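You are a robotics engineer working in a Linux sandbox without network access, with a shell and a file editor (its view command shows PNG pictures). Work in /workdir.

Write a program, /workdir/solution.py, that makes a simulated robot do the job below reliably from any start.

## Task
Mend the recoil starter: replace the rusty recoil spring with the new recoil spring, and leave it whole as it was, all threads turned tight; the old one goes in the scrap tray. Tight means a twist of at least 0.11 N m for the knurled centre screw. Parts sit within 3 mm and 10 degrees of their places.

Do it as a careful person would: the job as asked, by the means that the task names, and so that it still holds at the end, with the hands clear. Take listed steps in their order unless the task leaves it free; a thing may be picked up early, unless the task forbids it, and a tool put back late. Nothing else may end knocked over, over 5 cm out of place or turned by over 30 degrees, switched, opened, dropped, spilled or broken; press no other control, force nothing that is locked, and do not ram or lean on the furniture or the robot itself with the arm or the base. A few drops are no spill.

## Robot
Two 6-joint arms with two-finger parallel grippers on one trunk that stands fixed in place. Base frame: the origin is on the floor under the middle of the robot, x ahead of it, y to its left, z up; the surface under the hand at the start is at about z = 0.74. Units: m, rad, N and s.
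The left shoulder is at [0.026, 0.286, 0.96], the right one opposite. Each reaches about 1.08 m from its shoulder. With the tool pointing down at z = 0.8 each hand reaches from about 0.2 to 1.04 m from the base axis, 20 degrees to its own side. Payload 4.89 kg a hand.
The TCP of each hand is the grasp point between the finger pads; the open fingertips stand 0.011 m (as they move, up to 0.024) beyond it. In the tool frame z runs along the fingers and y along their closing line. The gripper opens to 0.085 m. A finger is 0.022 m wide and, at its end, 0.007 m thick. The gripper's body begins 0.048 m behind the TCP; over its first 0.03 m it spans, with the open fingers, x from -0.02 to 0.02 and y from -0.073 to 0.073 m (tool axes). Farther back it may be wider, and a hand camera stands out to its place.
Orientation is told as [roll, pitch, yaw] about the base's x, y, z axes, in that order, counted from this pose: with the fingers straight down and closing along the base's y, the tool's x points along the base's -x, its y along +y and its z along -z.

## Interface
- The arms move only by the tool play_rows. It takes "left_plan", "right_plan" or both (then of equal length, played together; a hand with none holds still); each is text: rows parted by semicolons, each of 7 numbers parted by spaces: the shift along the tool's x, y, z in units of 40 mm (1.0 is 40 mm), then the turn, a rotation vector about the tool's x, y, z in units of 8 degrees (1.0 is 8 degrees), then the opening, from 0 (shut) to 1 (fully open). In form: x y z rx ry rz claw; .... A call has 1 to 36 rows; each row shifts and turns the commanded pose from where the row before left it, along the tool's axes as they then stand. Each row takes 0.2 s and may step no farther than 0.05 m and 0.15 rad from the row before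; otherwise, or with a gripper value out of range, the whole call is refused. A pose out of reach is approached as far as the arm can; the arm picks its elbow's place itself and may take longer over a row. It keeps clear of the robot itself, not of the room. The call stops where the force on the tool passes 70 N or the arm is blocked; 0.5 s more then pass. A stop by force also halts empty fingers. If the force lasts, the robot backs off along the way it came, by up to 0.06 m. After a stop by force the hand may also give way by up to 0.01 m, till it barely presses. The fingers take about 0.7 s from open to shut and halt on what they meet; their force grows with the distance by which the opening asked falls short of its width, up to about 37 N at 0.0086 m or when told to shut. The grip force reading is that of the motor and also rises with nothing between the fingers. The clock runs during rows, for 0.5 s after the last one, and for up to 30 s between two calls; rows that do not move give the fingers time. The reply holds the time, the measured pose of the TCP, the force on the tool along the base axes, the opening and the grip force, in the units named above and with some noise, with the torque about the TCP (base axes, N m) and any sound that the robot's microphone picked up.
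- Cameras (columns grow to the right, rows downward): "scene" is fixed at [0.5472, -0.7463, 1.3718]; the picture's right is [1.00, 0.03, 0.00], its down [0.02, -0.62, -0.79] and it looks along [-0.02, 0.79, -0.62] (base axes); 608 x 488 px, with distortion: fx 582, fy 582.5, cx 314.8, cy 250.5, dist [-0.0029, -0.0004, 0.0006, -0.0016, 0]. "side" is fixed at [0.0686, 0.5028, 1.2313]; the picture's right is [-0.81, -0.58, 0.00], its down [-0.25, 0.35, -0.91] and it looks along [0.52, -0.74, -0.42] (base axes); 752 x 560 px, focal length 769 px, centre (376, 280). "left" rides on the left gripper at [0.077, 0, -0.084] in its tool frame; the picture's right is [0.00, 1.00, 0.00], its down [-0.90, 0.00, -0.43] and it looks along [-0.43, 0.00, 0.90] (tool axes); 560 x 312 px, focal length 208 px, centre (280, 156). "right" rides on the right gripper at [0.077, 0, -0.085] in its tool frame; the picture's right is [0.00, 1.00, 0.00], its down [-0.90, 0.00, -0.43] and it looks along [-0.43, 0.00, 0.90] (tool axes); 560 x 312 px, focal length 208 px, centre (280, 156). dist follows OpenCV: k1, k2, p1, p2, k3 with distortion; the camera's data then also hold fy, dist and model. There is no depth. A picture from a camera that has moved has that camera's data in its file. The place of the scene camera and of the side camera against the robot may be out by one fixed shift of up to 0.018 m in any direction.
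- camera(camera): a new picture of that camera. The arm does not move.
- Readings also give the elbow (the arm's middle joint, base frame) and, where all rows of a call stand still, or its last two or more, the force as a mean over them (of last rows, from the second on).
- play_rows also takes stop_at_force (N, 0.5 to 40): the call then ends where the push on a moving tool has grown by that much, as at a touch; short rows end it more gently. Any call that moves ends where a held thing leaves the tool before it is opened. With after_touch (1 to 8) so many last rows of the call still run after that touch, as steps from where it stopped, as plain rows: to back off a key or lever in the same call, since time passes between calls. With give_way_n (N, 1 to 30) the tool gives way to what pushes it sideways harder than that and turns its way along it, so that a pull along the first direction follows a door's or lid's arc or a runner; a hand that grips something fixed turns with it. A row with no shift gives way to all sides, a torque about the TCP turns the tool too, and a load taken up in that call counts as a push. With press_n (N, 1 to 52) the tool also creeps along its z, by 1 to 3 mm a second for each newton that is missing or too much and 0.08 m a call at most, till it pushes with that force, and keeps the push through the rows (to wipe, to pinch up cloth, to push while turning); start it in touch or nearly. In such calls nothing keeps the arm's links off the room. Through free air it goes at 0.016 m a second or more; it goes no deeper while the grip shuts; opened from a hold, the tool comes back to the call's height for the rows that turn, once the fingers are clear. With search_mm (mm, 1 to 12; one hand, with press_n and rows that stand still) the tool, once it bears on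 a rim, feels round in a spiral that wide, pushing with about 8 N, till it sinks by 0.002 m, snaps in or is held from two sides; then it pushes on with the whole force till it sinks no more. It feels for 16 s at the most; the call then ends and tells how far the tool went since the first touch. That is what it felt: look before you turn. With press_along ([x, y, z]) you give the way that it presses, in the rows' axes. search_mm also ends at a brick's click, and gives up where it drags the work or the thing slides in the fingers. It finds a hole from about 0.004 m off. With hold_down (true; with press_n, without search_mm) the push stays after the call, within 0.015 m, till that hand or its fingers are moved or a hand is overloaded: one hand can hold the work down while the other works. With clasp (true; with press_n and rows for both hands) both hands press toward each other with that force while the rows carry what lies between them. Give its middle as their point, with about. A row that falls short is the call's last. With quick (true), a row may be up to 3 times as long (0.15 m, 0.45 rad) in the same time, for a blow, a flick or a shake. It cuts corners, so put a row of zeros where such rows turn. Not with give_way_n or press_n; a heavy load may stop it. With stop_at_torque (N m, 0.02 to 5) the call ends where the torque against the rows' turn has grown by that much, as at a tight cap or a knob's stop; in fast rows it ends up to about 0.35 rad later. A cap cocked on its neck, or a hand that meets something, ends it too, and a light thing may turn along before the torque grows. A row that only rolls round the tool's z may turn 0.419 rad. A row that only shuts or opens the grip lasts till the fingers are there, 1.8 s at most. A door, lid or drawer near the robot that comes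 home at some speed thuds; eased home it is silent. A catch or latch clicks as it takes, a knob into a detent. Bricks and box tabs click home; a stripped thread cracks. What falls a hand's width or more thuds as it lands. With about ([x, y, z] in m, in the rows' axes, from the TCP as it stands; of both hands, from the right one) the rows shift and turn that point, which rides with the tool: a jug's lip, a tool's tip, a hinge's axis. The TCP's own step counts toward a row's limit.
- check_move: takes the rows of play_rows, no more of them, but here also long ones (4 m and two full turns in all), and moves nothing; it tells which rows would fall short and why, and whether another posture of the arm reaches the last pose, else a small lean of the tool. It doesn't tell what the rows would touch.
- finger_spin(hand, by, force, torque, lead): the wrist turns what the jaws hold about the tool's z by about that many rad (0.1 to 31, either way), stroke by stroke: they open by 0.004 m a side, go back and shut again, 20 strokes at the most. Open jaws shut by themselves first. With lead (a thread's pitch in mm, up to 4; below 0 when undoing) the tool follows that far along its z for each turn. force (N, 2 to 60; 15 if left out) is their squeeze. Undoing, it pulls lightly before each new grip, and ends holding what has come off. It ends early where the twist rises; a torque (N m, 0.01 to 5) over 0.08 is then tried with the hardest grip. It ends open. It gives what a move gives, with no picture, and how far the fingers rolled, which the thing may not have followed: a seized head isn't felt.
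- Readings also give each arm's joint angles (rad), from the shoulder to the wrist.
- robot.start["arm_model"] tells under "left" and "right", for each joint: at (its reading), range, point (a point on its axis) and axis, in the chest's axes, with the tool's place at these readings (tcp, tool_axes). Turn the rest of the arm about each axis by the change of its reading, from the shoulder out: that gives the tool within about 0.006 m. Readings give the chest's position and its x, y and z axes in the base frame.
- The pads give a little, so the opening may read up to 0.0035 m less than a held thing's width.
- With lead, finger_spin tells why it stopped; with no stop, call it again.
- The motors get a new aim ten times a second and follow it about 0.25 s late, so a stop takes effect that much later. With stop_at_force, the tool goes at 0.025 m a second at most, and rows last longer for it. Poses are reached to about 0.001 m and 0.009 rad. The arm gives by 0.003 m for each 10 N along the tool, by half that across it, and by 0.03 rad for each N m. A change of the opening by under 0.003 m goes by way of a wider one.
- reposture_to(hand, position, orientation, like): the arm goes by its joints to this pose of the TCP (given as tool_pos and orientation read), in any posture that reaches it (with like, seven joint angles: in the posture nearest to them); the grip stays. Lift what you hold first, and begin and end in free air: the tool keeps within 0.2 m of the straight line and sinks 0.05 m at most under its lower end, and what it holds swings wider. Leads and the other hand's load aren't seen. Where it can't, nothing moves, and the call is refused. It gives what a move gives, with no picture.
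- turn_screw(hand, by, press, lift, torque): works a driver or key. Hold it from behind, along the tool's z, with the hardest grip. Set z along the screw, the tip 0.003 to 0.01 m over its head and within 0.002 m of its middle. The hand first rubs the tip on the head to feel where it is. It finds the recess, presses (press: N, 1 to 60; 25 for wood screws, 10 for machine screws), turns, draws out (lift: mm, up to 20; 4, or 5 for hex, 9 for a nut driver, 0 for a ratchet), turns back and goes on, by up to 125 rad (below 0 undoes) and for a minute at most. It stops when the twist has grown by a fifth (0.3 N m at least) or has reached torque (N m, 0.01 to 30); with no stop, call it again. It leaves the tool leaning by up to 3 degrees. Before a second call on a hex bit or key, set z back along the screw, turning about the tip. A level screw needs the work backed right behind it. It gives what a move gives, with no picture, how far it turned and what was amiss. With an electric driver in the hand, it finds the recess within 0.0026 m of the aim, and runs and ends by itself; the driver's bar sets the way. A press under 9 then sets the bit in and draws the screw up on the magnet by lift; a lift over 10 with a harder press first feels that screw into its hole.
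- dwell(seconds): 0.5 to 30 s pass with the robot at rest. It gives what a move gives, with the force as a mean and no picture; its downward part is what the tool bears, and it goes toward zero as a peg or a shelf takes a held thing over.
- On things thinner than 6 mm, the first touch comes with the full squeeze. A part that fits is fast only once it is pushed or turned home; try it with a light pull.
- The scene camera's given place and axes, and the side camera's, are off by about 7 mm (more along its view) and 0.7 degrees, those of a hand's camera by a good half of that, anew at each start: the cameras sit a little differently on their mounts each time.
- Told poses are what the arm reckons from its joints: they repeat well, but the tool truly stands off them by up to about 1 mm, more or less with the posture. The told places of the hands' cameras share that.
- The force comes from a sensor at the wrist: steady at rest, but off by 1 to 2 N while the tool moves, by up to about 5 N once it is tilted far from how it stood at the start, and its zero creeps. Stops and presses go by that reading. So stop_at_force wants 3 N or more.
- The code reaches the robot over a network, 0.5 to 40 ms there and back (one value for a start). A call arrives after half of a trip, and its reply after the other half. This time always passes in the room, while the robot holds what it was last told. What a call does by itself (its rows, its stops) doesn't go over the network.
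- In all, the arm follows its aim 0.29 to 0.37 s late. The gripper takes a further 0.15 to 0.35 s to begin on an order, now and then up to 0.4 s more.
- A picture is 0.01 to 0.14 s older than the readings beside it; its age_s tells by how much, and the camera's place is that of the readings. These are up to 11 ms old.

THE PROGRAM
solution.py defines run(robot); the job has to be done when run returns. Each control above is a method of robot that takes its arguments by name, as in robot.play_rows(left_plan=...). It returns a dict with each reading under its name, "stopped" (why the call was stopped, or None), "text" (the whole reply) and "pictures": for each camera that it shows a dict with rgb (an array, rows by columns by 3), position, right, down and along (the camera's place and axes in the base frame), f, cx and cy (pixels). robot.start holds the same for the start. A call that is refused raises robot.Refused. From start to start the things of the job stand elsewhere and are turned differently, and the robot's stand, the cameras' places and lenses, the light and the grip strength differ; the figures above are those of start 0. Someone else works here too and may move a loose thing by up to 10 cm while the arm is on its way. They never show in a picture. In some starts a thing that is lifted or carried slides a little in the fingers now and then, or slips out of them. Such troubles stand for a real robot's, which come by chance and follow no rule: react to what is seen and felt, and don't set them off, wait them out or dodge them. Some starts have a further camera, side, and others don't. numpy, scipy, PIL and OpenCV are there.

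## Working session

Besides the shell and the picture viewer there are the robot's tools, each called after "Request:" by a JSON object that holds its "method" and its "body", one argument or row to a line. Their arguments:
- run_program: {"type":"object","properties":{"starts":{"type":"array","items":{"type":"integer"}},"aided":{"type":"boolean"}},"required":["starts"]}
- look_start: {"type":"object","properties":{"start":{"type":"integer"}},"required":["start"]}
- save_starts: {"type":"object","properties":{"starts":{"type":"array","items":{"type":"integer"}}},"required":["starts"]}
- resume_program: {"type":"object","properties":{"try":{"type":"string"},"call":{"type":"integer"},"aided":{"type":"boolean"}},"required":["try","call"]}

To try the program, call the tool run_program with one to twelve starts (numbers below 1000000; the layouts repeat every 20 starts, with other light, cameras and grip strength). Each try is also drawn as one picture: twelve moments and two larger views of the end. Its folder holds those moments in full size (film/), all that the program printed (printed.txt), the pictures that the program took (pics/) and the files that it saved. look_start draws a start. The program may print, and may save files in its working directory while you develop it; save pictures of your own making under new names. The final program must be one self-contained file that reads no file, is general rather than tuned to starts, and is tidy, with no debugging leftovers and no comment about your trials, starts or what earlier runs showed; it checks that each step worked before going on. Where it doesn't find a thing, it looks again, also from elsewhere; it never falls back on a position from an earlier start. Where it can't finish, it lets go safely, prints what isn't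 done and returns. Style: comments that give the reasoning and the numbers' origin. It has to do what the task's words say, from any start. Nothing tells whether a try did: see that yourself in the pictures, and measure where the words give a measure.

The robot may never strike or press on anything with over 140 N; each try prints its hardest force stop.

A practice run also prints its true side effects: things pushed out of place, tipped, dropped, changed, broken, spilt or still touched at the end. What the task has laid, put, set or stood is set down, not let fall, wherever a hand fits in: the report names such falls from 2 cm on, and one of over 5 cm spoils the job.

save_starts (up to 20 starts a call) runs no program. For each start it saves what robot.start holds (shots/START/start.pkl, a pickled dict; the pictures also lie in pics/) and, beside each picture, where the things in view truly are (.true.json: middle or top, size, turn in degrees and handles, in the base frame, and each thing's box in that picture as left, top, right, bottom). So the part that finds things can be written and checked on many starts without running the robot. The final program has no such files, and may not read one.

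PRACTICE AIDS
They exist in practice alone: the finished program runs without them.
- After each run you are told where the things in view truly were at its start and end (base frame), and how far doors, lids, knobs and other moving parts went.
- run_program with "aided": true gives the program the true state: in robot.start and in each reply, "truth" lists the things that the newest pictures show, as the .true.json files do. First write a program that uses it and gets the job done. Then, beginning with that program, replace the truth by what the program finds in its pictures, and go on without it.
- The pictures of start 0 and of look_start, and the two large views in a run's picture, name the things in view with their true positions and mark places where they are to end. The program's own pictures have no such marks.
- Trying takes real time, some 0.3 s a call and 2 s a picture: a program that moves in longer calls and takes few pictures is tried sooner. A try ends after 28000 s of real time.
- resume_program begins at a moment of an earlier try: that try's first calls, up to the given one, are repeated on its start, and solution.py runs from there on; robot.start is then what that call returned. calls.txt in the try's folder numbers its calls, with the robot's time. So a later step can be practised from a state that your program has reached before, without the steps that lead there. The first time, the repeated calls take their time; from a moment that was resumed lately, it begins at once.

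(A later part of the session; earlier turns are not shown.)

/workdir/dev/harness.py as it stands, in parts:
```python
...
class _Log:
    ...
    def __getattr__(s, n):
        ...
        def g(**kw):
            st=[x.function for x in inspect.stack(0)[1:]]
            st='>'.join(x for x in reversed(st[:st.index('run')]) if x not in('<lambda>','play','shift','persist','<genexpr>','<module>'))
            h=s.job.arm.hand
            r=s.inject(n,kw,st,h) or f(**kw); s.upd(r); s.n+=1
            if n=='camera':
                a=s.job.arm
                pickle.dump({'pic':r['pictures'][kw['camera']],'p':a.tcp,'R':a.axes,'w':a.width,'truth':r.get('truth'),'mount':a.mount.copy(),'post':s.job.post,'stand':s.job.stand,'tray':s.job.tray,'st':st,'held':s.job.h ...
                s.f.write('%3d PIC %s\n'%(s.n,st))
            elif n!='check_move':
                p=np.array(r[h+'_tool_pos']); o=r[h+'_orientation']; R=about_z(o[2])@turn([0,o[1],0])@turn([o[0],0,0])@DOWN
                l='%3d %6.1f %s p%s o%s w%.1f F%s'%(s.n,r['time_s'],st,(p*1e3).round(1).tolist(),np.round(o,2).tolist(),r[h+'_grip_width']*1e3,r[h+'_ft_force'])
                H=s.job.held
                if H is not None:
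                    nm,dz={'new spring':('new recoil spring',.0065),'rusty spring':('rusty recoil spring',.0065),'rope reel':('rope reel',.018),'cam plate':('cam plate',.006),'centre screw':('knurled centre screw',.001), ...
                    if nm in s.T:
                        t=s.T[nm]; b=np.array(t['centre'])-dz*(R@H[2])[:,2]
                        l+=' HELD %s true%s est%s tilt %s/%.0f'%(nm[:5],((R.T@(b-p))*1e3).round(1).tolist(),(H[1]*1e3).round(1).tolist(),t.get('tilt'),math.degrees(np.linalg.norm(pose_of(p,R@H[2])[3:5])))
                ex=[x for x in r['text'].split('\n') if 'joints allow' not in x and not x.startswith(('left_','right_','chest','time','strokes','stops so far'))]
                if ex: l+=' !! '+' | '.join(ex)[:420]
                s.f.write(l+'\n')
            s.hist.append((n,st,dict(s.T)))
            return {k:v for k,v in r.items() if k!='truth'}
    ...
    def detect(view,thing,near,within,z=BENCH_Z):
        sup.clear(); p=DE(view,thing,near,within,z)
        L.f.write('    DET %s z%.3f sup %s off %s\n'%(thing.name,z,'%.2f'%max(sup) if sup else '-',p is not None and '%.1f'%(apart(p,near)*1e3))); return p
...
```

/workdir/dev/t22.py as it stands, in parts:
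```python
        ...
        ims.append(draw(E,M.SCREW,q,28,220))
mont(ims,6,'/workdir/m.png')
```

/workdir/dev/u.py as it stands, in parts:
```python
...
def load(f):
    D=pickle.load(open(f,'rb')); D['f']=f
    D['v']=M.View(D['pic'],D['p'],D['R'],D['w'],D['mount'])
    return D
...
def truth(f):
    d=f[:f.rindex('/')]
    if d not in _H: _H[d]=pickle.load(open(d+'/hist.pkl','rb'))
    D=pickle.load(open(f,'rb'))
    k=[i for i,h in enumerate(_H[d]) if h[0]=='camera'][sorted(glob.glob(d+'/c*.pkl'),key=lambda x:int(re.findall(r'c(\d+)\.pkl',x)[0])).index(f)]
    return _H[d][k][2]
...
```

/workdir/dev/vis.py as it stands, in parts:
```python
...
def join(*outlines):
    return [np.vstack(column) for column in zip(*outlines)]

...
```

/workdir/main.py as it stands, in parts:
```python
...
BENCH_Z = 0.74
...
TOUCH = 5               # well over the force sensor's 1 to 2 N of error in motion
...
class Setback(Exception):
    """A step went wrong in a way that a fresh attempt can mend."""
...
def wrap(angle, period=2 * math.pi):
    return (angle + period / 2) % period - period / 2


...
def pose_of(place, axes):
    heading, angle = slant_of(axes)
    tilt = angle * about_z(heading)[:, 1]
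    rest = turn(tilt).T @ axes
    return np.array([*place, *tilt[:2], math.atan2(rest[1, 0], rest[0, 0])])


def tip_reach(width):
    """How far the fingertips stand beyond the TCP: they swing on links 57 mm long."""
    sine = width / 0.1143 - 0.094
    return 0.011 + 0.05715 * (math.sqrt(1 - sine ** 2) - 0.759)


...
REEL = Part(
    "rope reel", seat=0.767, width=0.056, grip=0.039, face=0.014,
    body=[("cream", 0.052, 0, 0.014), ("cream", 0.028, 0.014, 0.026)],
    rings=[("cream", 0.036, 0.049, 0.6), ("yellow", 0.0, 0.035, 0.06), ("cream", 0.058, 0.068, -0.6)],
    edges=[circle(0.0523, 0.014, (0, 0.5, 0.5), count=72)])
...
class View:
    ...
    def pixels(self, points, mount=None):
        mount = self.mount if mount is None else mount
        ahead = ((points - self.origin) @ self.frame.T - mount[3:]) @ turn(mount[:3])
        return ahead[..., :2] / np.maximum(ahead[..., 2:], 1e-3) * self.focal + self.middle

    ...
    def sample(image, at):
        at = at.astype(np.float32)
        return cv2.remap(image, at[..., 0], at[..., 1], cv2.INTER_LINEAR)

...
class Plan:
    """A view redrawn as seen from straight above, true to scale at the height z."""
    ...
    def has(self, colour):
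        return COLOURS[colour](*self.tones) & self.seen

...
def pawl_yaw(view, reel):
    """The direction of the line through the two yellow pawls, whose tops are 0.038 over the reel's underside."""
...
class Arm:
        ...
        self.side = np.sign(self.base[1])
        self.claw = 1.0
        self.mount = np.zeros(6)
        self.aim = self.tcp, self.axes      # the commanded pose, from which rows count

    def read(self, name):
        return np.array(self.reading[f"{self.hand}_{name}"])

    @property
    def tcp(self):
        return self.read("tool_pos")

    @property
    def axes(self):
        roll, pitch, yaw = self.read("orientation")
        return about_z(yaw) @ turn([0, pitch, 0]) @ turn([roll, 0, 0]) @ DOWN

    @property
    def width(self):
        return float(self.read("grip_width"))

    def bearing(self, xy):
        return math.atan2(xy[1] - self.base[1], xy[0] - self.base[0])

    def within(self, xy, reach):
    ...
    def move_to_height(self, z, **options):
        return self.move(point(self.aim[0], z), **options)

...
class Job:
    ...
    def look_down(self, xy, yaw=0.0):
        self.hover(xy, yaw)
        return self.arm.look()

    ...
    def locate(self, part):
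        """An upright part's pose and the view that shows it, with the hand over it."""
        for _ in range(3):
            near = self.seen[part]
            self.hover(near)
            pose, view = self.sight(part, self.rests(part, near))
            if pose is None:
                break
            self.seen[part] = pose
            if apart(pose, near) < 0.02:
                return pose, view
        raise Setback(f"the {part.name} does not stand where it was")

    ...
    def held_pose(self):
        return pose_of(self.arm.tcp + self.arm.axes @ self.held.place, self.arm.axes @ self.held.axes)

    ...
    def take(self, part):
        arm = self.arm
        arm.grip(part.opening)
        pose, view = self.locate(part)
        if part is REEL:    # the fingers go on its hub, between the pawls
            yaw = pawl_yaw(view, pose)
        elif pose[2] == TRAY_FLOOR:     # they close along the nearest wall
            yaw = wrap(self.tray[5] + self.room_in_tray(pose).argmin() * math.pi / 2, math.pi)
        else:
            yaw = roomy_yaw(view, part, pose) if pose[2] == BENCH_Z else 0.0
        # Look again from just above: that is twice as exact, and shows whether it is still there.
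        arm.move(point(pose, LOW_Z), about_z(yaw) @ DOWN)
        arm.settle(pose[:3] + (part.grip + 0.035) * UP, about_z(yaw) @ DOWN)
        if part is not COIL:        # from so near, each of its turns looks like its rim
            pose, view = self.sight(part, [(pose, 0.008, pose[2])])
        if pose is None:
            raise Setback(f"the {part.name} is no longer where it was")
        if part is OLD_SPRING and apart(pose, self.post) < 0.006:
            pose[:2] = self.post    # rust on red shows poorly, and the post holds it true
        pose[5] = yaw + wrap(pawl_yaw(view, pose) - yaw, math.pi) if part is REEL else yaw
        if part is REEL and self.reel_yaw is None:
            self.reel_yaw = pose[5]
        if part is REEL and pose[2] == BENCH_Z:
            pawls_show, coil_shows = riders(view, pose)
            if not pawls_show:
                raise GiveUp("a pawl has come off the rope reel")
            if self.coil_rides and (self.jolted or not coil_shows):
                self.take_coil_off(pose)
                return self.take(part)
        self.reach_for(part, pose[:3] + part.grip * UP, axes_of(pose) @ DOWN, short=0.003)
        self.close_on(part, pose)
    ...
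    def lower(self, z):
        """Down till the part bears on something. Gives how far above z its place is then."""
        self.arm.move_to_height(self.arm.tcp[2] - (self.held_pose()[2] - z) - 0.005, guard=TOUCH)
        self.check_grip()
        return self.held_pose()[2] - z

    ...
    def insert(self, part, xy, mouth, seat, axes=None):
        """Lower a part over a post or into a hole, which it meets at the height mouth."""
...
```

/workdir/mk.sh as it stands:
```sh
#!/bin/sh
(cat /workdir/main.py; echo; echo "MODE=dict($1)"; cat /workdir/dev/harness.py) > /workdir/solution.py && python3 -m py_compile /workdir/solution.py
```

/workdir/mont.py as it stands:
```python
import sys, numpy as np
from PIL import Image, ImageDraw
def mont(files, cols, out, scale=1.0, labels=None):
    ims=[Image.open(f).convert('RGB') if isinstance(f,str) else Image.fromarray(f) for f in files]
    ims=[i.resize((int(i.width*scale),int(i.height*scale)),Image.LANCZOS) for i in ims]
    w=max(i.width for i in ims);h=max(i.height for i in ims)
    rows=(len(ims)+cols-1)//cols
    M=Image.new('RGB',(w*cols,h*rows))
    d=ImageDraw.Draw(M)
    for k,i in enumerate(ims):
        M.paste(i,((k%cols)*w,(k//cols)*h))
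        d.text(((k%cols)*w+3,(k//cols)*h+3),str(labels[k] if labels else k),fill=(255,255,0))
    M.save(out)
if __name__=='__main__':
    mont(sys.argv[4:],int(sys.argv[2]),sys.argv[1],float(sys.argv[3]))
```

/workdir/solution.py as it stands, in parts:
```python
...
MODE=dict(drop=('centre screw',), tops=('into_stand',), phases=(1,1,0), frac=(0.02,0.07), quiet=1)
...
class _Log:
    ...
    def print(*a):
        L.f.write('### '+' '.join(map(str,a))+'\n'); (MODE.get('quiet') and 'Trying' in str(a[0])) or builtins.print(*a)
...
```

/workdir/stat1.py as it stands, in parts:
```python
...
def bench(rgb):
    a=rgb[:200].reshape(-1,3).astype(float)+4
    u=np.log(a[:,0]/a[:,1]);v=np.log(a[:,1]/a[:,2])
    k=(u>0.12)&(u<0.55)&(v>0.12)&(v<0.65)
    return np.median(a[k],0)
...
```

```bash
cd /workdir && python3 - <<'E'
s=open('main.py').read()
old='''    def bearing(self, xy):
'''
new='''    @property
    def clearance(self):
        """How high over the bench the lowest corner of the fingertips is."""
        upward = self.axes[2]
        corner = tip_reach(self.width) * upward[2] - abs(upward[:2]) @ [0.011, self.width / 2 + 0.007]
        return self.tcp[2] + corner - BENCH_Z

    def bearing(self, xy):
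'''
assert s.count(old)==1
s=s.replace(old,new)
old='''        """Down till the part bears on something. Gives how far above z its place is then."""
        self.arm.move_to_height(self.arm.tcp[2] - (self.held_pose()[2] - z) - 0.005, guard=TOUCH)
'''
new='''        """Down till the part bears on something, short of driving the fingertips into the bench.
        Gives how far above z its place is then."""
        drop = min(self.held_pose()[2] - z + 0.005, self.arm.clearance)
        self.arm.move_to_height(self.arm.tcp[2] - drop, guard=TOUCH)
'''
assert s.count(old)==1
s=s.replace(old,new)
open('main.py','w').write(s)
E
awk 'length>120' main.py; python3 -m pyflakes main.py 2>/dev/null; python3 - <<'E'
import sys; sys.path.insert(0,'/workdir')
import main as m
for p in (m.NEW_SPRING,m.OLD_SPRING,m.REEL,m.COIL,m.CAM_PLATE,m.SCREW): print(p.name, round((p.grip-m.tip_reach(p.width))*1e3,1))
E
cp main.py solution.py; cp main.py dev/main_v7.py
```

```text
new spring 4.6
rusty spring 4.6
rope reel 18.9
friction coil 7.9
cam plate 4.7
centre screw 1.1
```

Request:
{"method": "run_program", "body": {
  "starts": [420,421,422,423,424,425,426,427,428,429]
}}

```text
start 420: the program ran to its end; ended at 716 s after 209 calls; force stops 0; side effects: none; picture: runs/056_start420/film.png
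truly, at the start (base frame, m): new recoil spring middle [0.454, 0.042, 0.747], turned -13.0 degrees; rope reel middle [0.61, 0.02, 0.785], turned -90.0 degrees; yellow starter pawl middle [0.61, 0.002, 0.8], turned -90.0 degrees; yellow starter pawl middle [0.61, 0.038, 0.8], turned 90.0 degrees; friction coil middle [0.61, 0.02, 0.801], turned -90.0 degrees; cam plate middle [0.61, 0.02, 0.815], turned -90.0 degrees; knurled centre screw middle [0.61, 0.02, 0.823], turned -90.0 degrees; scrap tray top [0.57, -0.285, 0.744], turned 90.0 degrees; scrap tray middle [0.57, -0.285, 0.754], turned -90.0 degrees; starter leaflet middle [0.849, -0.085, 0.873], turned -77.0 degrees
truly, at the end (base frame, m): new recoil spring middle [0.609, 0.02, 0.761], turned -14.0 degrees; rope reel middle [0.61, 0.02, 0.785], turned -90.0 degrees; yellow starter pawl middle [0.611, 0.001, 0.8], turned -90.0 degrees; yellow starter pawl middle [0.61, 0.038, 0.8], turned 90.0 degrees; friction coil middle [0.61, 0.02, 0.801], turned -90.0 degrees; cam plate middle [0.611, 0.02, 0.815], turned -90.0 degrees; knurled centre screw middle [0.61, 0.02, 0.823], turned 169.0 degrees; rusty recoil spring middle [0.569, -0.286, 0.75], turned -90.0 degrees; scrap tray top [0.57, -0.285, 0.744], turned 90.0 degrees; starter leaflet middle [0.849, -0.085, 0.873], turned -77.0 degrees; scrap tray middle [0.57, -0.285, 0.754], turned -90.0 degrees; bronze pivot bush middle [0.64, -0.62, 0.757], turned -90.0 degrees
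The starter is mended, and the rusty spring is in the scrap tray.

start 421: the program ran to its end; ended at 777 s after 230 calls; force stops 0; side effects: none; picture: runs/056_start421/film.png
truly, at the start (base frame, m): new recoil spring middle [0.64, -0.095, 0.747], turned -176.0 degrees; rope reel middle [0.71, 0.12, 0.785], turned -90.0 degrees; yellow starter pawl middle [0.71, 0.102, 0.8], turned -90.0 degrees; yellow starter pawl middle [0.71, 0.138, 0.8], turned 90.0 degrees; friction coil middle [0.71, 0.12, 0.801], turned -90.0 degrees; cam plate middle [0.71, 0.12, 0.815], turned -90.0 degrees; knurled centre screw middle [0.71, 0.12, 0.823], turned -90.0 degrees; scrap tray top [0.506, -0.076, 0.744], turned -88.0 degrees; scrap tray middle [0.506, -0.076, 0.754], turned 92.0 degrees; starter leaflet middle [0.935, 0.215, 0.873], turned -77.0 degrees
truly, at the end (base frame, m): new recoil spring middle [0.71, 0.12, 0.761], turned -176.0 degrees; rope reel middle [0.711, 0.12, 0.785], turned -84.0 degrees; yellow starter pawl middle [0.713, 0.102, 0.8], turned -84.0 degrees; yellow starter pawl middle [0.708, 0.138, 0.8], turned 96.0 degrees; friction coil middle [0.71, 0.12, 0.801], turned -83.0 degrees; cam plate middle [0.709, 0.12, 0.815], turned -90.0 degrees; knurled centre screw middle [0.71, 0.12, 0.823], turned -107.0 degrees; rusty recoil spring middle [0.504, -0.075, 0.75], turned -90.0 degrees; scrap tray top [0.506, -0.076, 0.744], turned -88.0 degrees; starter leaflet middle [0.935, 0.215, 0.873], turned -77.0 degrees; scrap tray middle [0.506, -0.076, 0.754], turned 92.0 degrees
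The starter is mended, and the rusty spring is in the scrap tray.

start 422: the program ran to its end; ended at 851 s after 279 calls; force stops 0; side effects: none; picture: runs/056_start422/film.png
truly, at the start (base frame, m): new recoil spring middle [0.431, -0.126, 0.747], turned 6.0 degrees; rope reel middle [0.51, 0.02, 0.785], turned -90.0 degrees; yellow starter pawl middle [0.51, 0.002, 0.8], turned -90.0 degrees; yellow starter pawl middle [0.51, 0.038, 0.8], turned 90.0 degrees; cam plate middle [0.51, 0.02, 0.815], turned -90.0 degrees; knurled centre screw middle [0.51, 0.02, 0.823], turned -90.0 degrees; scrap tray top [0.47, -0.285, 0.744], turned 90.0 degrees; scrap tray middle [0.47, -0.285, 0.754], turned -90.0 degrees; starter leaflet middle [0.754, -0.097, 0.873], turned -106.0 degrees
truly, at the end (base frame, m): new recoil spring middle [0.51, 0.019, 0.761], turned 7.0 degrees; rope reel middle [0.51, 0.02, 0.785], turned -89.0 degrees; yellow starter pawl middle [0.51, 0.002, 0.8], turned -90.0 degrees; yellow starter pawl middle [0.51, 0.039, 0.8], turned 91.0 degrees; friction coil middle [0.51, 0.02, 0.801], turned -4.0 degrees; cam plate middle [0.51, 0.02, 0.815], turned -90.0 degrees; knurled centre screw middle [0.51, 0.02, 0.823], turned -30.0 degrees; rusty recoil spring middle [0.47, -0.286, 0.75], turned -90.0 degrees; scrap tray top [0.47, -0.285, 0.744], turned 90.0 degrees; starter leaflet middle [0.754, -0.097, 0.873], turned -106.0 degrees; scrap tray middle [0.47, -0.285, 0.754], turned -90.0 degrees; bronze pivot bush middle [0.54, -0.62, 0.757], turned -90.0 degrees; bronze pivot bush middle [0.54, -0.67, 0.757], turned -90.0 degrees; rubber damper middle [0.598, -0.62, 0.756], turned -90.0 degrees; rubber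 damper middle [0.598, -0.67, 0.756], turned -90.0 degrees
Trying again: the rope reel is not in the fingers.
Trying again: the friction coil is not in the fingers.
The starter is mended, and the rusty spring is in the scrap tray.

start 423: the program ran to its end; ended at 745 s after 213 calls; force stops 0; side effects: none; picture: runs/056_start423/film.png
truly, at the start (base frame, m): new recoil spring middle [0.389, -0.006, 0.747], turned 168.0 degrees; rope reel middle [0.56, 0.17, 0.785], turned -90.0 degrees; yellow starter pawl middle [0.56, 0.152, 0.8], turned -90.0 degrees; yellow starter pawl middle [0.56, 0.188, 0.8], turned 90.0 degrees; cam plate middle [0.56, 0.17, 0.815], turned -90.0 degrees; knurled centre screw middle [0.56, 0.17, 0.823], turned -90.0 degrees; scrap tray top [0.52, -0.135, 0.744], turned 90.0 degrees; scrap tray middle [0.52, -0.135, 0.754], turned -90.0 degrees; starter leaflet middle [0.866, 0.128, 0.873], turned -87.0 degrees; bronze pivot bush middle [0.59, -0.47, 0.757], turned -90.0 degrees
truly, at the end (base frame, m): new recoil spring middle [0.56, 0.169, 0.761], turned 166.0 degrees; rope reel middle [0.56, 0.17, 0.785], turned -91.0 degrees; yellow starter pawl middle [0.56, 0.152, 0.8], turned -91.0 degrees; yellow starter pawl middle [0.56, 0.189, 0.8], turned 89.0 degrees; friction coil middle [0.56, 0.17, 0.801], turned -91.0 degrees; cam plate middle [0.561, 0.17, 0.815], turned -90.0 degrees; knurled centre screw middle [0.56, 0.17, 0.823], turned 82.0 degrees; rusty recoil spring middle [0.521, -0.138, 0.75], turned -90.0 degrees; scrap tray top [0.52, -0.135, 0.744], turned 90.0 degrees; starter leaflet middle [0.866, 0.128, 0.873], turned -87.0 degrees; scrap tray middle [0.52, -0.135, 0.754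], turned -90.0 degrees; bronze pivot bush middle [0.59, -0.52, 0.757], turned -90.0 degrees; bronze pivot bush middle [0.59, -0.47, 0.757], turned -90.0 degrees; rubber damper middle [0.648, -0.52, 0.756], turned -90.0 degrees; rubber damper middle [0.648, -0.47, 0.756], turned -90.0 degrees
The starter is mended, and the rusty spring is in the scrap tray.

start 424: the program ran to its end; ended at 843 s after 247 calls; force stops 0; side effects: none; picture: runs/056_start424/film.png
truly, at the start (base frame, m): new recoil spring middle [0.375, 0.118, 0.747], turned 137.0 degrees; rope reel middle [0.51, 0.12, 0.785], turned -90.0 degrees; yellow starter pawl middle [0.51, 0.102, 0.8], turned -90.0 degrees; yellow starter pawl middle [0.51, 0.139, 0.8], turned 90.0 degrees; cam plate middle [0.51, 0.12, 0.815], turned -90.0 degrees; knurled centre screw middle [0.51, 0.12, 0.823], turned -90.0 degrees; scrap tray top [0.47, -0.185, 0.744], turned 90.0 degrees; scrap tray middle [0.47, -0.185, 0.754], turned -90.0 degrees; starter leaflet middle [0.784, 0.072, 0.873], turned -99.0 degrees
truly, at the end (base frame, m): new recoil spring middle [0.51, 0.12, 0.761], turned 136.0 degrees; rope reel middle [0.51, 0.12, 0.785], turned -91.0 degrees; yellow starter pawl middle [0.51, 0.101, 0.8], turned -90.0 degrees; yellow starter pawl middle [0.51, 0.138, 0.8], turned 89.0 degrees; cam plate middle [0.51, 0.12, 0.815], turned -90.0 degrees; knurled centre screw middle [0.51, 0.12, 0.823], turned 54.0 degrees; rusty recoil spring middle [0.47, -0.185, 0.75], turned -90.0 degrees; scrap tray top [0.47, -0.185, 0.744], turned 90.0 degrees; starter leaflet middle [0.784, 0.072, 0.873], turned -99.0 degrees; scrap tray middle [0.47, -0.185, 0.754], turned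 -90.0 degrees; bronze pivot bush middle [0.54, -0.57, 0.757], turned -90.0 degrees; bronze pivot bush middle [0.54, -0.52, 0.757], turned -90.0 degrees; rubber damper middle [0.598, -0.57, 0.756], turned -90.0 degrees; rubber damper middle [0.598, -0.52, 0.756], turned -90.0 degrees; needle bearing middle [0.656, -0.67, 0.773], turned -90.0 degrees
The starter is mended, and the rusty spring is in the scrap tray.

start 425: the program ran to its end; ended at 691 s after 197 calls; force stops 0; side effects: none; picture: runs/056_start425/film.png
truly, at the start (base frame, m): new recoil spring middle [0.314, -0.028, 0.747], turned -146.0 degrees; rope reel middle [0.51, 0.02, 0.785], turned -90.0 degrees; yellow starter pawl middle [0.51, 0.002, 0.8], turned -90.0 degrees; cam plate middle [0.51, 0.02, 0.815], turned -90.0 degrees; knurled centre screw middle [0.51, 0.02, 0.823], turned -90.0 degrees; scrap tray top [0.47, -0.285, 0.744], turned 90.0 degrees; scrap tray middle [0.47, -0.285, 0.754], turned -90.0 degrees; starter leaflet middle [0.797, -0.001, 0.873], turned -78.0 degrees
truly, at the end (base frame, m): new recoil spring middle [0.51, 0.02, 0.761], turned -142.0 degrees; rope reel middle [0.51, 0.02, 0.785], turned -88.0 degrees; yellow starter pawl middle [0.511, 0.002, 0.8], turned -88.0 degrees; friction coil middle [0.51, 0.02, 0.801], turned -88.0 degrees; cam plate middle [0.51, 0.021, 0.815], turned -90.0 degrees; knurled centre screw middle [0.51, 0.02, 0.823], turned -31.0 degrees; rusty recoil spring middle [0.471, -0.287, 0.75], turned -90.0 degrees; scrap tray top [0.47, -0.285, 0.744], turned 90.0 degrees; starter leaflet middle [0.797, -0.001, 0.873], turned -78.0 degrees; scrap tray middle [0.47, -0.285, 0.754], turned -90.0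 degrees
The starter is mended, and the rusty spring is in the scrap tray.

start 426: the program ran to its end; ended at 907 s after 301 calls; force stops 0; side effects: none; picture: runs/056_start426/film.png
truly, at the start (base frame, m): new recoil spring middle [0.386, 0.041, 0.747], turned -140.0 degrees; rope reel middle [0.56, 0.17, 0.785], turned -90.0 degrees; yellow starter pawl middle [0.56, 0.152, 0.8], turned -90.0 degrees; yellow starter pawl middle [0.56, 0.188, 0.8], turned 90.0 degrees; cam plate middle [0.56, 0.17, 0.815], turned -90.0 degrees; knurled centre screw middle [0.56, 0.17, 0.823], turned -90.0 degrees; scrap tray top [0.52, -0.135, 0.744], turned 90.0 degrees; scrap tray middle [0.52, -0.135, 0.754], turned -90.0 degrees; starter leaflet middle [0.867, 0.076, 0.873], turned -107.0 degrees; bronze pivot bush middle [0.59, -0.47, 0.757], turned -90.0 degrees; rubber damper middle [0.648, -0.47, 0.756], turned -90.0 degrees; starter grips carton middle [1.0, 0.5, 0.78], turned -83.0 degrees; blue retaining cap middle [0.706, -0.47, 0.754], turned -90.0 degrees
truly, at the end (base frame, m): new recoil spring middle [0.56, 0.17, 0.761], turned -140.0 degrees; rope reel middle [0.56, 0.17, 0.785], turned -89.0 degrees; yellow starter pawl middle [0.561, 0.151, 0.8], turned -89.0 degrees; yellow starter pawl middle [0.56, 0.188, 0.8], turned 91.0 degrees; friction coil middle [0.56, 0.17, 0.801], turned -89.0 degrees; cam plate middle [0.56, 0.17, 0.815], turned 68.0 degrees; knurled centre screw middle [0.56, 0.17, 0.823], turned 79.0 degrees; rusty recoil spring middle [0.52, -0.138, 0.75], turned -90.0 degrees; scrap tray top [0.52, -0.135, 0.744], turned 90.0 degrees; starter leaflet middle [0.867, 0.076, 0.873], turned -107.0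 degrees; scrap tray middle [0.52, -0.135, 0.754], turned -90.0 degrees; bronze pivot bush middle [0.59, -0.52, 0.757], turned -90.0 degrees; bronze pivot bush middle [0.59, -0.47, 0.757], turned -90.0 degrees; rubber damper middle [0.648, -0.52, 0.756], turned -90.0 degrees; rubber damper middle [0.648, -0.47, 0.756], turned -90.0 degrees
Trying again: stopped in row 9 (left hand): the held thing left the tool; the commanded pose is now the measured one.
Trying again: the cam plate does not stand where it was.
Trying again: the cam plate does not stand where it was.
Trying again: the cam plate is not in the fingers.
The starter is mended, and the rusty spring is in the scrap tray.

start 427: the program ran to its end; ended at 711 s after 213 calls; force stops 0; side effects: none; picture: runs/056_start427/film.png
truly, at the start (base frame, m): new recoil spring middle [0.473, 0.163, 0.747], turned -139.0 degrees; rope reel middle [0.66, 0.17, 0.785], turned -90.0 degrees; yellow starter pawl middle [0.66, 0.152, 0.8], turned -90.0 degrees; yellow starter pawl middle [0.66, 0.188, 0.8], turned 90.0 degrees; friction coil middle [0.66, 0.17, 0.801], turned -90.0 degrees; cam plate middle [0.66, 0.17, 0.815], turned -90.0 degrees; knurled centre screw middle [0.66, 0.17, 0.823], turned -90.0 degrees; scrap tray top [0.62, -0.135, 0.744], turned 90.0 degrees; scrap tray middle [0.62, -0.135, 0.754], turned -90.0 degrees
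truly, at the end (base frame, m): new recoil spring middle [0.66, 0.17, 0.761], turned -136.0 degrees; rope reel middle [0.661, 0.17, 0.785], turned -90.0 degrees; yellow starter pawl middle [0.661, 0.151, 0.8], turned -90.0 degrees; yellow starter pawl middle [0.66, 0.189, 0.8], turned 90.0 degrees; friction coil middle [0.66, 0.17, 0.801], turned -90.0 degrees; cam plate middle [0.661, 0.17, 0.815], turned -90.0 degrees; knurled centre screw middle [0.66, 0.17, 0.823], turned 78.0 degrees; rusty recoil spring middle [0.62, -0.136, 0.75], turned -90.0 degrees; scrap tray top [0.62, -0.135, 0.744], turned 90.0 degrees; starter leaflet middle [0.931, 0.099, 0.873], turned -87.0 degrees; scrap tray middle [0.62, -0.135, 0.754], turned -90.0 degrees
The starter is mended, and the rusty spring is in the scrap tray.

start 428: the program ran to its end; ended at 728 s after 223 calls; force stops 0; side effects: none; picture: runs/056_start428/film.png
truly, at the start (base frame, m): new recoil spring middle [0.344, 0.135, 0.747], turned 15.0 degrees; rope reel middle [0.51, 0.22, 0.785], turned -90.0 degrees; yellow starter pawl middle [0.51, 0.202, 0.8], turned -90.0 degrees; yellow starter pawl middle [0.51, 0.238, 0.8], turned 90.0 degrees; cam plate middle [0.51, 0.22, 0.815], turned -90.0 degrees; knurled centre screw middle [0.51, 0.22, 0.823], turned -90.0 degrees; scrap tray top [0.47, -0.085, 0.744], turned 90.0 degrees; scrap tray middle [0.47, -0.085, 0.754], turned -90.0 degrees; starter leaflet middle [0.764, 0.108, 0.873], turned -82.0 degrees
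truly, at the end (base frame, m): new recoil spring middle [0.511, 0.22, 0.761], turned 15.0 degrees; rope reel middle [0.511, 0.22, 0.785], turned -91.0 degrees; yellow starter pawl middle [0.51, 0.201, 0.8], turned -91.0 degrees; yellow starter pawl middle [0.51, 0.238, 0.8], turned 89.0 degrees; cam plate middle [0.511, 0.22, 0.815], turned -90.0 degrees; knurled centre screw middle [0.51, 0.22, 0.823], turned 79.0 degrees; rusty recoil spring middle [0.471, -0.086, 0.75], turned -90.0 degrees; scrap tray top [0.47, -0.085, 0.744], turned 90.0 degrees; starter leaflet middle [0.764, 0.108, 0.873], turned -82.0 degrees; scrap tray middle [0.47, -0.085, 0.754], turned -90.0 degrees; bronze pivot bush middle [0.54, -0.42, 0.757], turned -90.0 degrees; needle bearing middle [0.656, -0.57, 0.773], turned -90.0 degrees
The starter is mended, and the rusty spring is in the scrap tray.

start 429: the program ran to its end; ended at 696 s after 213 calls; force stops 0; side effects: none; picture: runs/056_start429/film.png
truly, at the start (base frame, m): new recoil spring middle [0.464, -0.01, 0.747], turned -30.0 degrees; rope reel middle [0.56, 0.17, 0.785], turned -90.0 degrees; yellow starter pawl middle [0.56, 0.152, 0.8], turned -90.0 degrees; yellow starter pawl middle [0.56, 0.188, 0.8], turned 90.0 degrees; cam plate middle [0.56, 0.17, 0.815], turned -90.0 degrees; knurled centre screw middle [0.56, 0.17, 0.823], turned -90.0 degrees; scrap tray top [0.52, -0.135, 0.744], turned 90.0 degrees; scrap tray middle [0.52, -0.135, 0.754], turned -90.0 degrees; starter leaflet middle [0.791, 0.112, 0.873], turned -104.0 degrees; starter grips carton middle [1.0, 0.5, 0.78], turned -83.0 degrees
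truly, at the end (base frame, m): new recoil spring middle [0.56, 0.17, 0.761], turned -30.0 degrees; rope reel middle [0.559, 0.17, 0.785], turned -86.0 degrees; yellow starter pawl middle [0.561, 0.152, 0.8], turned -86.0 degrees; yellow starter pawl middle [0.558, 0.189, 0.8], turned 94.0 degrees; friction coil middle [0.56, 0.17, 0.801], turned -86.0 degrees; cam plate middle [0.56, 0.17, 0.815], turned -90.0 degrees; knurled centre screw middle [0.56, 0.17, 0.823], turned -170.0 degrees; rusty recoil spring middle [0.519, -0.136, 0.75], turned -90.0 degrees; scrap tray top [0.52, -0.135, 0.744], turned 90.0 degrees; starter leaflet middle [0.791, 0.112, 0.873], turned -104.0 degrees; scrap tray middle [0.52, -0.135, 0.754], turned -90.0 degrees; bronze pivot bush middle [0.59, -0.52, 0.757], turned -90.0 degrees; bronze pivot bush middle [0.59, -0.47, 0.757], turned -90.0 degrees; rubber damper middle [0.648, -0.52, 0.756], turned -90.0 degrees; rubber damper middle [0.648, -0.47, 0.756], turned -90.0 degrees
The starter is mended, and the rusty spring is in the scrap tray.
```

```bash
cd /workdir && python3 - <<'E'
s=open('dev/harness.py').read()
old="                ex=[x for x in r['text']"
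new="                if MODE.get('yaw'): l+=' YAW '+' '.join('%s'%s.T[x].get('yaw') for x in s.T if 'reel' in x or 'pawl' in x)+' want %s'%(s.job.reel_yaw and round(math.degrees(s.job.reel_yaw),1))+(' est %.1f'%math.degrees(pose_of(p,R@H[2])[5]) if H is not None else '')\n"+old
assert s.count(old)==1
open('dev/harness.py','w').write(s.replace(old,new))
E
./mk.sh "yaw=1"
```

```text
(no output)
```

Request:
{"method": "run_program", "body": {
  "starts": [421,429],
  "aided": true
}}

```text
start 421: the program ran to its end; ended at 696 s after 209 calls; force stops 0; side effects: none; picture: runs/057_start421/film.png
truly, at the start (base frame, m): new recoil spring middle [0.64, -0.095, 0.747], turned -176.0 degrees; rope reel middle [0.71, 0.12, 0.785], turned -90.0 degrees; yellow starter pawl middle [0.71, 0.102, 0.8], turned -90.0 degrees; yellow starter pawl middle [0.71, 0.138, 0.8], turned 90.0 degrees; friction coil middle [0.71, 0.12, 0.801], turned -90.0 degrees; cam plate middle [0.71, 0.12, 0.815], turned -90.0 degrees; knurled centre screw middle [0.71, 0.12, 0.823], turned -90.0 degrees; scrap tray top [0.506, -0.076, 0.744], turned -88.0 degrees; scrap tray middle [0.506, -0.076, 0.754], turned 92.0 degrees; starter leaflet middle [0.935, 0.215, 0.873], turned -77.0 degrees
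truly, at the end (base frame, m): new recoil spring middle [0.71, 0.119, 0.761], turned -176.0 degrees; rope reel middle [0.71, 0.12, 0.785], turned -87.0 degrees; yellow starter pawl middle [0.712, 0.102, 0.8], turned -87.0 degrees; yellow starter pawl middle [0.71, 0.139, 0.8], turned 93.0 degrees; friction coil middle [0.71, 0.12, 0.801], turned -87.0 degrees; cam plate middle [0.711, 0.12, 0.815], turned -90.0 degrees; knurled centre screw middle [0.71, 0.12, 0.823], turned -171.0 degrees; rusty recoil spring middle [0.505, -0.075, 0.75], turned -90.0 degrees; scrap tray top [0.506, -0.076, 0.744], turned -88.0 degrees; starter leaflet middle [0.935, 0.215, 0.873], turned -77.0 degrees; scrap tray middle [0.506, -0.076, 0.754], turned 92.0 degrees
The starter is mended, and the rusty spring is in the scrap tray.

start 429: the program ran to its end; ended at 714 s after 215 calls; force stops 0; side effects: none; picture: runs/057_start429/film.png
truly, at the start (base frame, m): new recoil spring middle [0.464, -0.01, 0.747], turned -30.0 degrees; rope reel middle [0.56, 0.17, 0.785], turned -90.0 degrees; yellow starter pawl middle [0.56, 0.152, 0.8], turned -90.0 degrees; yellow starter pawl middle [0.56, 0.188, 0.8], turned 90.0 degrees; cam plate middle [0.56, 0.17, 0.815], turned -90.0 degrees; knurled centre screw middle [0.56, 0.17, 0.823], turned -90.0 degrees; scrap tray top [0.52, -0.135, 0.744], turned 90.0 degrees; scrap tray middle [0.52, -0.135, 0.754], turned -90.0 degrees; starter leaflet middle [0.791, 0.112, 0.873], turned -104.0 degrees; starter grips carton middle [1.0, 0.5, 0.78], turned -83.0 degrees
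truly, at the end (base frame, m): new recoil spring middle [0.56, 0.169, 0.761], turned -30.0 degrees; rope reel middle [0.56, 0.17, 0.785], turned -86.0 degrees; yellow starter pawl middle [0.561, 0.151, 0.8], turned -86.0 degrees; yellow starter pawl middle [0.558, 0.188, 0.8], turned 94.0 degrees; friction coil middle [0.56, 0.17, 0.801], turned -86.0 degrees; cam plate middle [0.56, 0.169, 0.815], turned -90.0 degrees; knurled centre screw middle [0.56, 0.17, 0.823], turned 79.0 degrees; rusty recoil spring middle [0.52, -0.136, 0.75], turned -90.0 degrees; scrap tray top [0.52, -0.135, 0.744], turned 90.0 degrees; starter leaflet middle [0.791, 0.112, 0.873], turned -104.0 degrees; scrap tray middle [0.52, -0.135, 0.754], turned -90.0 degrees; bronze pivot bush middle [0.59, -0.52, 0.757], turned -90.0 degrees; bronze pivot bush middle [0.59, -0.47, 0.757], turned -90.0 degrees; rubber damper middle [0.648, -0.52, 0.756], turned -90.0 degrees; rubber damper middle [0.648, -0.47, 0.756], turned -90.0 degrees
The starter is mended, and the rusty spring is in the scrap tray.
```

```bash
cd /workdir && for s in 421 429; do echo == $s; python3 - <<E
import re
prev=None
for l in open('runs/057_start$s/log.txt'):
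    m=re.search(r'YAW (.*?) want (\S+)( est (\S+))?',l)
    if not m: continue
    key=m.group(1).split()
    key=tuple(key)+(m.group(2),)
    if key!=prev:
        print(l[:11],l.split()[2][:50],re.search(r' o\[.*?\]',l).group(0),m.group(0)[:90])
    prev=key
E
done
```

```text
== 421
  1    1.3  survey>move_to_height>move  o[0.0, 0.0, 0.0] YAW -90.0 -90.0 90.0 want None
 85  312.1  take>reach_for>settle>move  o[-0.0, -0.0, 1.64] YAW -90.0 -90.0 90.0 want 93.8
146  439.8  onto_post>insert>carry>move  o[-0.0, 0.0, 1.64] YAW -87.0 -87.0 93.0 want 93.8 est 94.1
== 429
  1    1.7  survey>move_to_height>move  o[0.0, -0.0, -0.0] YAW -90.0 -90.0 90.0 want None
 91  338.7  take>reach_for>settle>move  o[-0.0, 0.0, 1.65] YAW -90.0 -90.0 90.0 want 94.8
153  464.6  onto_post>insert>carry>move  o[-0.0, -0.0, -1.48] YAW -86.0 -86.0 94.0 want 94.8 est -85.1
```

```bash
cd /workdir && cat dev/u.py | head -30; for s in 421 429; do grep -n -A1 'PIC' runs/057_start$s/log.txt | grep -B1 'DET rope' | grep PIC | cut -c1-100; done
```

```text
import sys,re,glob,pickle,math,numpy as np,cv2
sys.path.insert(0,'/workdir')
import main as M
from mont import mont
def pics(pat,key=''):
    for f in sorted(glob.glob('/workdir/runs/%s/log.txt'%pat)):
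        for l in open(f):
            m=re.match(r'\s*(\d+) PIC (\S+)',l)
            if m and re.search(key,m[2]): yield f[:-7]+'c%03d.pkl'%int(m[1]),m[2]
def load(f):
    D=pickle.load(open(f,'rb')); D['f']=f
    D['v']=M.View(D['pic'],D['p'],D['R'],D['w'],D['mount'])
    return D
_H={}
def truth(f):
    d=f[:f.rindex('/')]
    if d not in _H: _H[d]=pickle.load(open(d+'/hist.pkl','rb'))
    D=pickle.load(open(f,'rb'))
    k=[i for i,h in enumerate(_H[d]) if h[0]=='camera'][sorted(glob.glob(d+'/c*.pkl'),key=lambda x:int(re.findall(r'c(\d+)\.pkl',x)[0])).index(f)]
    return _H[d][k][2]
def tag(f): return f.split('/')[-2][0:3]+'_'+f.split('start')[-1].replace('.pkl','')
NM={'new spring':'new recoil spring','rusty spring':'rusty recoil spring','centre screw':'knurled centre screw'}
DZ={'new spring':.0065,'rusty spring':.0065,'rope reel':.018,'cam plate':.006,'centre screw':.001,'friction coil':.008}
def ht(p):
    a=M.axes_of(p)[:,2]; return round(math.degrees(math.atan2(a[1],a[0]))),round(math.degrees(math.acos(np.clip(a[2],-1,1))))
def err(part,p,T):
    t=T[NM.get(part.name,part.name)]
    return ((p[:3]+DZ[part.name]*M.axes_of(p)[:,2]-t['centre'])*1e3).round(1).tolist(),'z%.3f'%t['centre'][2],'head,tilt',ht(p),'true tilt',t.get('tilt'),'yaw',t.get('yaw')
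def draw(D,part,p,half=45,size=270):
    v=D['v']; c=v.pixels(p[:3]); k=size/2/half
88: 79 PIC take>locate>sight>looks>look
94: 84 PIC take>sight>looks>look
106: 95 PIC onto_bench>expect>sight>looks>look
158:137 PIC take>locate>sight>looks>look
164:141 PIC take>sight>looks>look
175:151 PIC onto_post>expect>sight>looks>look
94: 85 PIC take>locate>sight>looks>look
100: 90 PIC take>sight>looks>look
112:101 PIC onto_bench>expect>sight>looks>look
162:141 PIC take>locate>sight>looks>look
169:146 PIC take>sight>looks>look
184:160 PIC onto_post>expect>sight>looks>look
```

```bash
cd /workdir && cat > dev/t30.py <<'E'
from u import *
rows=[]
for s,ks in ((421,(79,84,141,151)),(429,(85,90,146,160))):
    row=[]
    for k in ks:
        f='/workdir/runs/057_start%d/c%03d.pkl'%(s,k); D=load(f); T=truth(f); t=T['rope reel']
        reel=np.r_[np.array(t['centre'])-[0,0,.018],0,0,0]
        p=M.detect(D['v'],M.REEL,reel,0.01,reel[2])
        pl=M.Plan(D['v'],p,0.034,p[2]+0.038,cell=0.00025)
        at=D['v'].pixels(np.dstack([pl.xy,np.full(pl.xy.shape[:2],p[2]+0.038)]))
        im=np.clip(D['v'].sample(D['v'].rgb,at),0,255).astype(np.uint8)
        m=pl.has('yellow').astype(np.uint8)
        cv2.drawContours(im,cv2.findContours(m,cv2.RETR_LIST,cv2.CHAIN_APPROX_NONE)[0],-1,(255,0,0),1)
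        im[~pl.seen]//=2
        cv2.line(im,(136,0),(136,272),(0,0,255));cv2.line(im,(0,136),(272,136),(0,0,255))
        cv2.putText(im,'%.1f/%s'%(math.degrees(M.pawl_yaw(D['v'],p)),t['yaw']),(4,16),0,.5,(0,0,0),1)
        row.append(im)
    rows.append(np.hstack(row))
cv2.imwrite('/workdir/m.png',np.vstack(rows)[...,::-1])
E
cd dev && python3 t30.py
```

```text
(no output)
```

View /workdir/m.png

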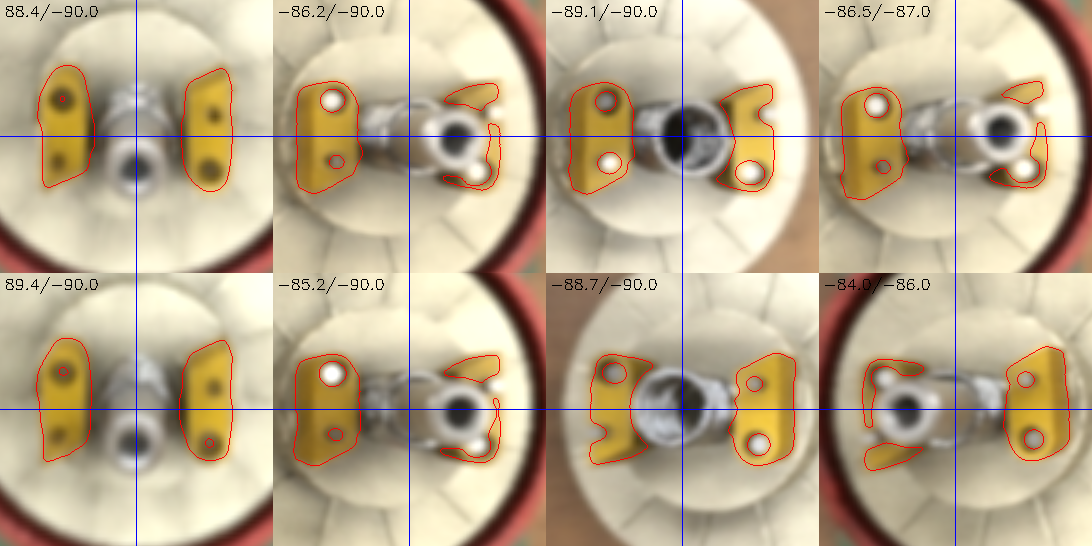

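```bash
cd /workdir && cat > dev/t31.py <<'E'
from u import *
import collections
R=collections.defaultdict(list)
for pat in ('03*','04*','05*'):
  for f in sorted(glob.glob('/workdir/runs/%s/log.txt'%pat)):
    L=open(f).read().split('\n')
    for a,b in zip(L,L[1:]):
        m=re.match(r'\s*(\d+) PIC (\S+)',a)
        if not (m and 'DET rope reel' in b and m[2].startswith('take')): continue
        g=f[:-7]+'c%03d.pkl'%int(m[1])
        try: D=load(g); T=truth(g)
        except Exception as e: continue
        t=T['rope reel']
        if t.get('tilt',0)>2: continue
        reel=np.r_[np.array(t['centre'])-[0,0,.018],0,0,0]
        p=M.detect(D['v'],M.REEL,reel,0.01,reel[2])
        if p is None: continue
        try: y=M.pawl_yaw(D['v'],p)
        except M.Setback: continue
        e=math.degrees(M.wrap(y-math.radians(t['yaw']),math.pi))
        hy=math.atan2(-D['R'][1,0],-D['R'][0,0])
        across=abs(M.wrap(hy-y,math.pi))>1.2
        R[('post' if reel[2]>.76 else 'bench','across' if across else 'inline','locate' if 'locate' in m[2] else 'close')].append(e)
for k,v in R.items(): print(k,len(v),'mean %.1f sd %.1f min %.1f max %.1f'%(np.mean(v),np.std(v),min(v),max(v)))
E
cd dev && time python3 t31.py
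```

```text
('post', 'across', 'locate') 53 mean -0.3 sd 0.4 min -1.6 max 0.7
('post', 'inline', 'close') 55 mean 1.5 sd 1.6 min -1.8 max 6.2
('bench', 'across', 'locate') 42 mean 1.4 sd 6.5 min -0.8 max 41.9
('bench', 'inline', 'close') 71 mean 1.1 sd 4.9 min -1.4 max 39.7
('bench', 'inline', 'locate') 30 mean -0.5 sd 0.7 min -1.6 max 0.8
('post', 'inline', 'locate') 2 mean -2.5 sd 0.3 min -2.8 max -2.2
real	0m9.734s
user	0m9.071s
sys	0m0.718s
```

```bash
cd /workdir && python3 - <<'E'
s=open('main.py').read()
old='''        if part is REEL:    # the fingers go on its hub, between the pawls
            yaw = pawl_yaw(view, pose)
'''
new='''        if part is REEL:
            # The fingers go on its hub, between the pawls. Seen in line, the post hides the far pawl,
            # which skews their direction by up to 6 degrees; so it is taken from the side.
            aside = wrap(pawl_yaw(view, pose) + math.pi / 2, math.pi)
            yaw = pawl_yaw(self.look_down(pose, aside), pose)
'''
assert s.count(old)==1
s=s.replace(old,new)
old='''        if pose is None:
            raise Setback(f"the {part.name} is no longer where it was")
'''
new='''        if pose is None or part is REEL and abs(wrap(pawl_yaw(view, pose) - yaw, math.pi)) > math.radians(10):
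            raise Setback(f"the {part.name} is no longer as it was")
'''
assert s.count(old)==1
s=s.replace(old,new)
old='''        pose[5] = yaw + wrap(pawl_yaw(view, pose) - yaw, math.pi) if part is REEL else yaw
        if part is REEL and self.reel_yaw is None:
            self.reel_yaw = pose[5]
'''
new='''        pose[5] = yaw
        if part is REEL and self.reel_yaw is None:
            self.reel_yaw = yaw
'''
assert s.count(old)==1
s=s.replace(old,new)
open('main.py','w').write(s)
E
awk 'length>120' main.py; cd dev; sed -i "s|.append(e)|.append(e)\n        if abs(e)>7: print(tag(g),round(e),t)|" t31.py; python3 t31.py | head; cd ..; cp main.py solution.py; cp main.py dev/main_v8.py
```

```text
037_53/c273 10 {'name': 'rope reel', 'centre': [0.521, 0.262, 0.758], 'size': [0.104, 0.104, 0.036], 'yaw': 69.0, 'tilt': 0, 'foot_top_z': [0.74, 0.775]}
037_53/c276 12 {'name': 'rope reel', 'centre': [0.521, 0.262, 0.758], 'size': [0.104, 0.104, 0.036], 'yaw': 69.0, 'tilt': 0, 'foot_top_z': [0.74, 0.775]}
037_54/c251 42 {'name': 'rope reel', 'centre': [0.354, 0.061, 0.758], 'size': [0.104, 0.104, 0.036], 'yaw': 45.0, 'tilt': 0, 'foot_top_z': [0.74, 0.775]}
037_54/c254 40 {'name': 'rope reel', 'centre': [0.354, 0.061, 0.758], 'size': [0.104, 0.104, 0.036], 'yaw': 45.0, 'tilt': 0, 'foot_top_z': [0.74, 0.775]}
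('post', 'across', 'locate') 53 mean -0.3 sd 0.4 min -1.6 max 0.7
('post', 'inline', 'close') 55 mean 1.5 sd 1.6 min -1.8 max 6.2
('bench', 'across', 'locate') 42 mean 1.4 sd 6.5 min -0.8 max 41.9
('bench', 'inline', 'close') 71 mean 1.1 sd 4.9 min -1.4 max 39.7
('bench', 'inline', 'locate') 30 mean -0.5 sd 0.7 min -1.6 max 0.8
('post', 'inline', 'locate') 2 mean -2.5 sd 0.3 min -2.8 max -2.2
```

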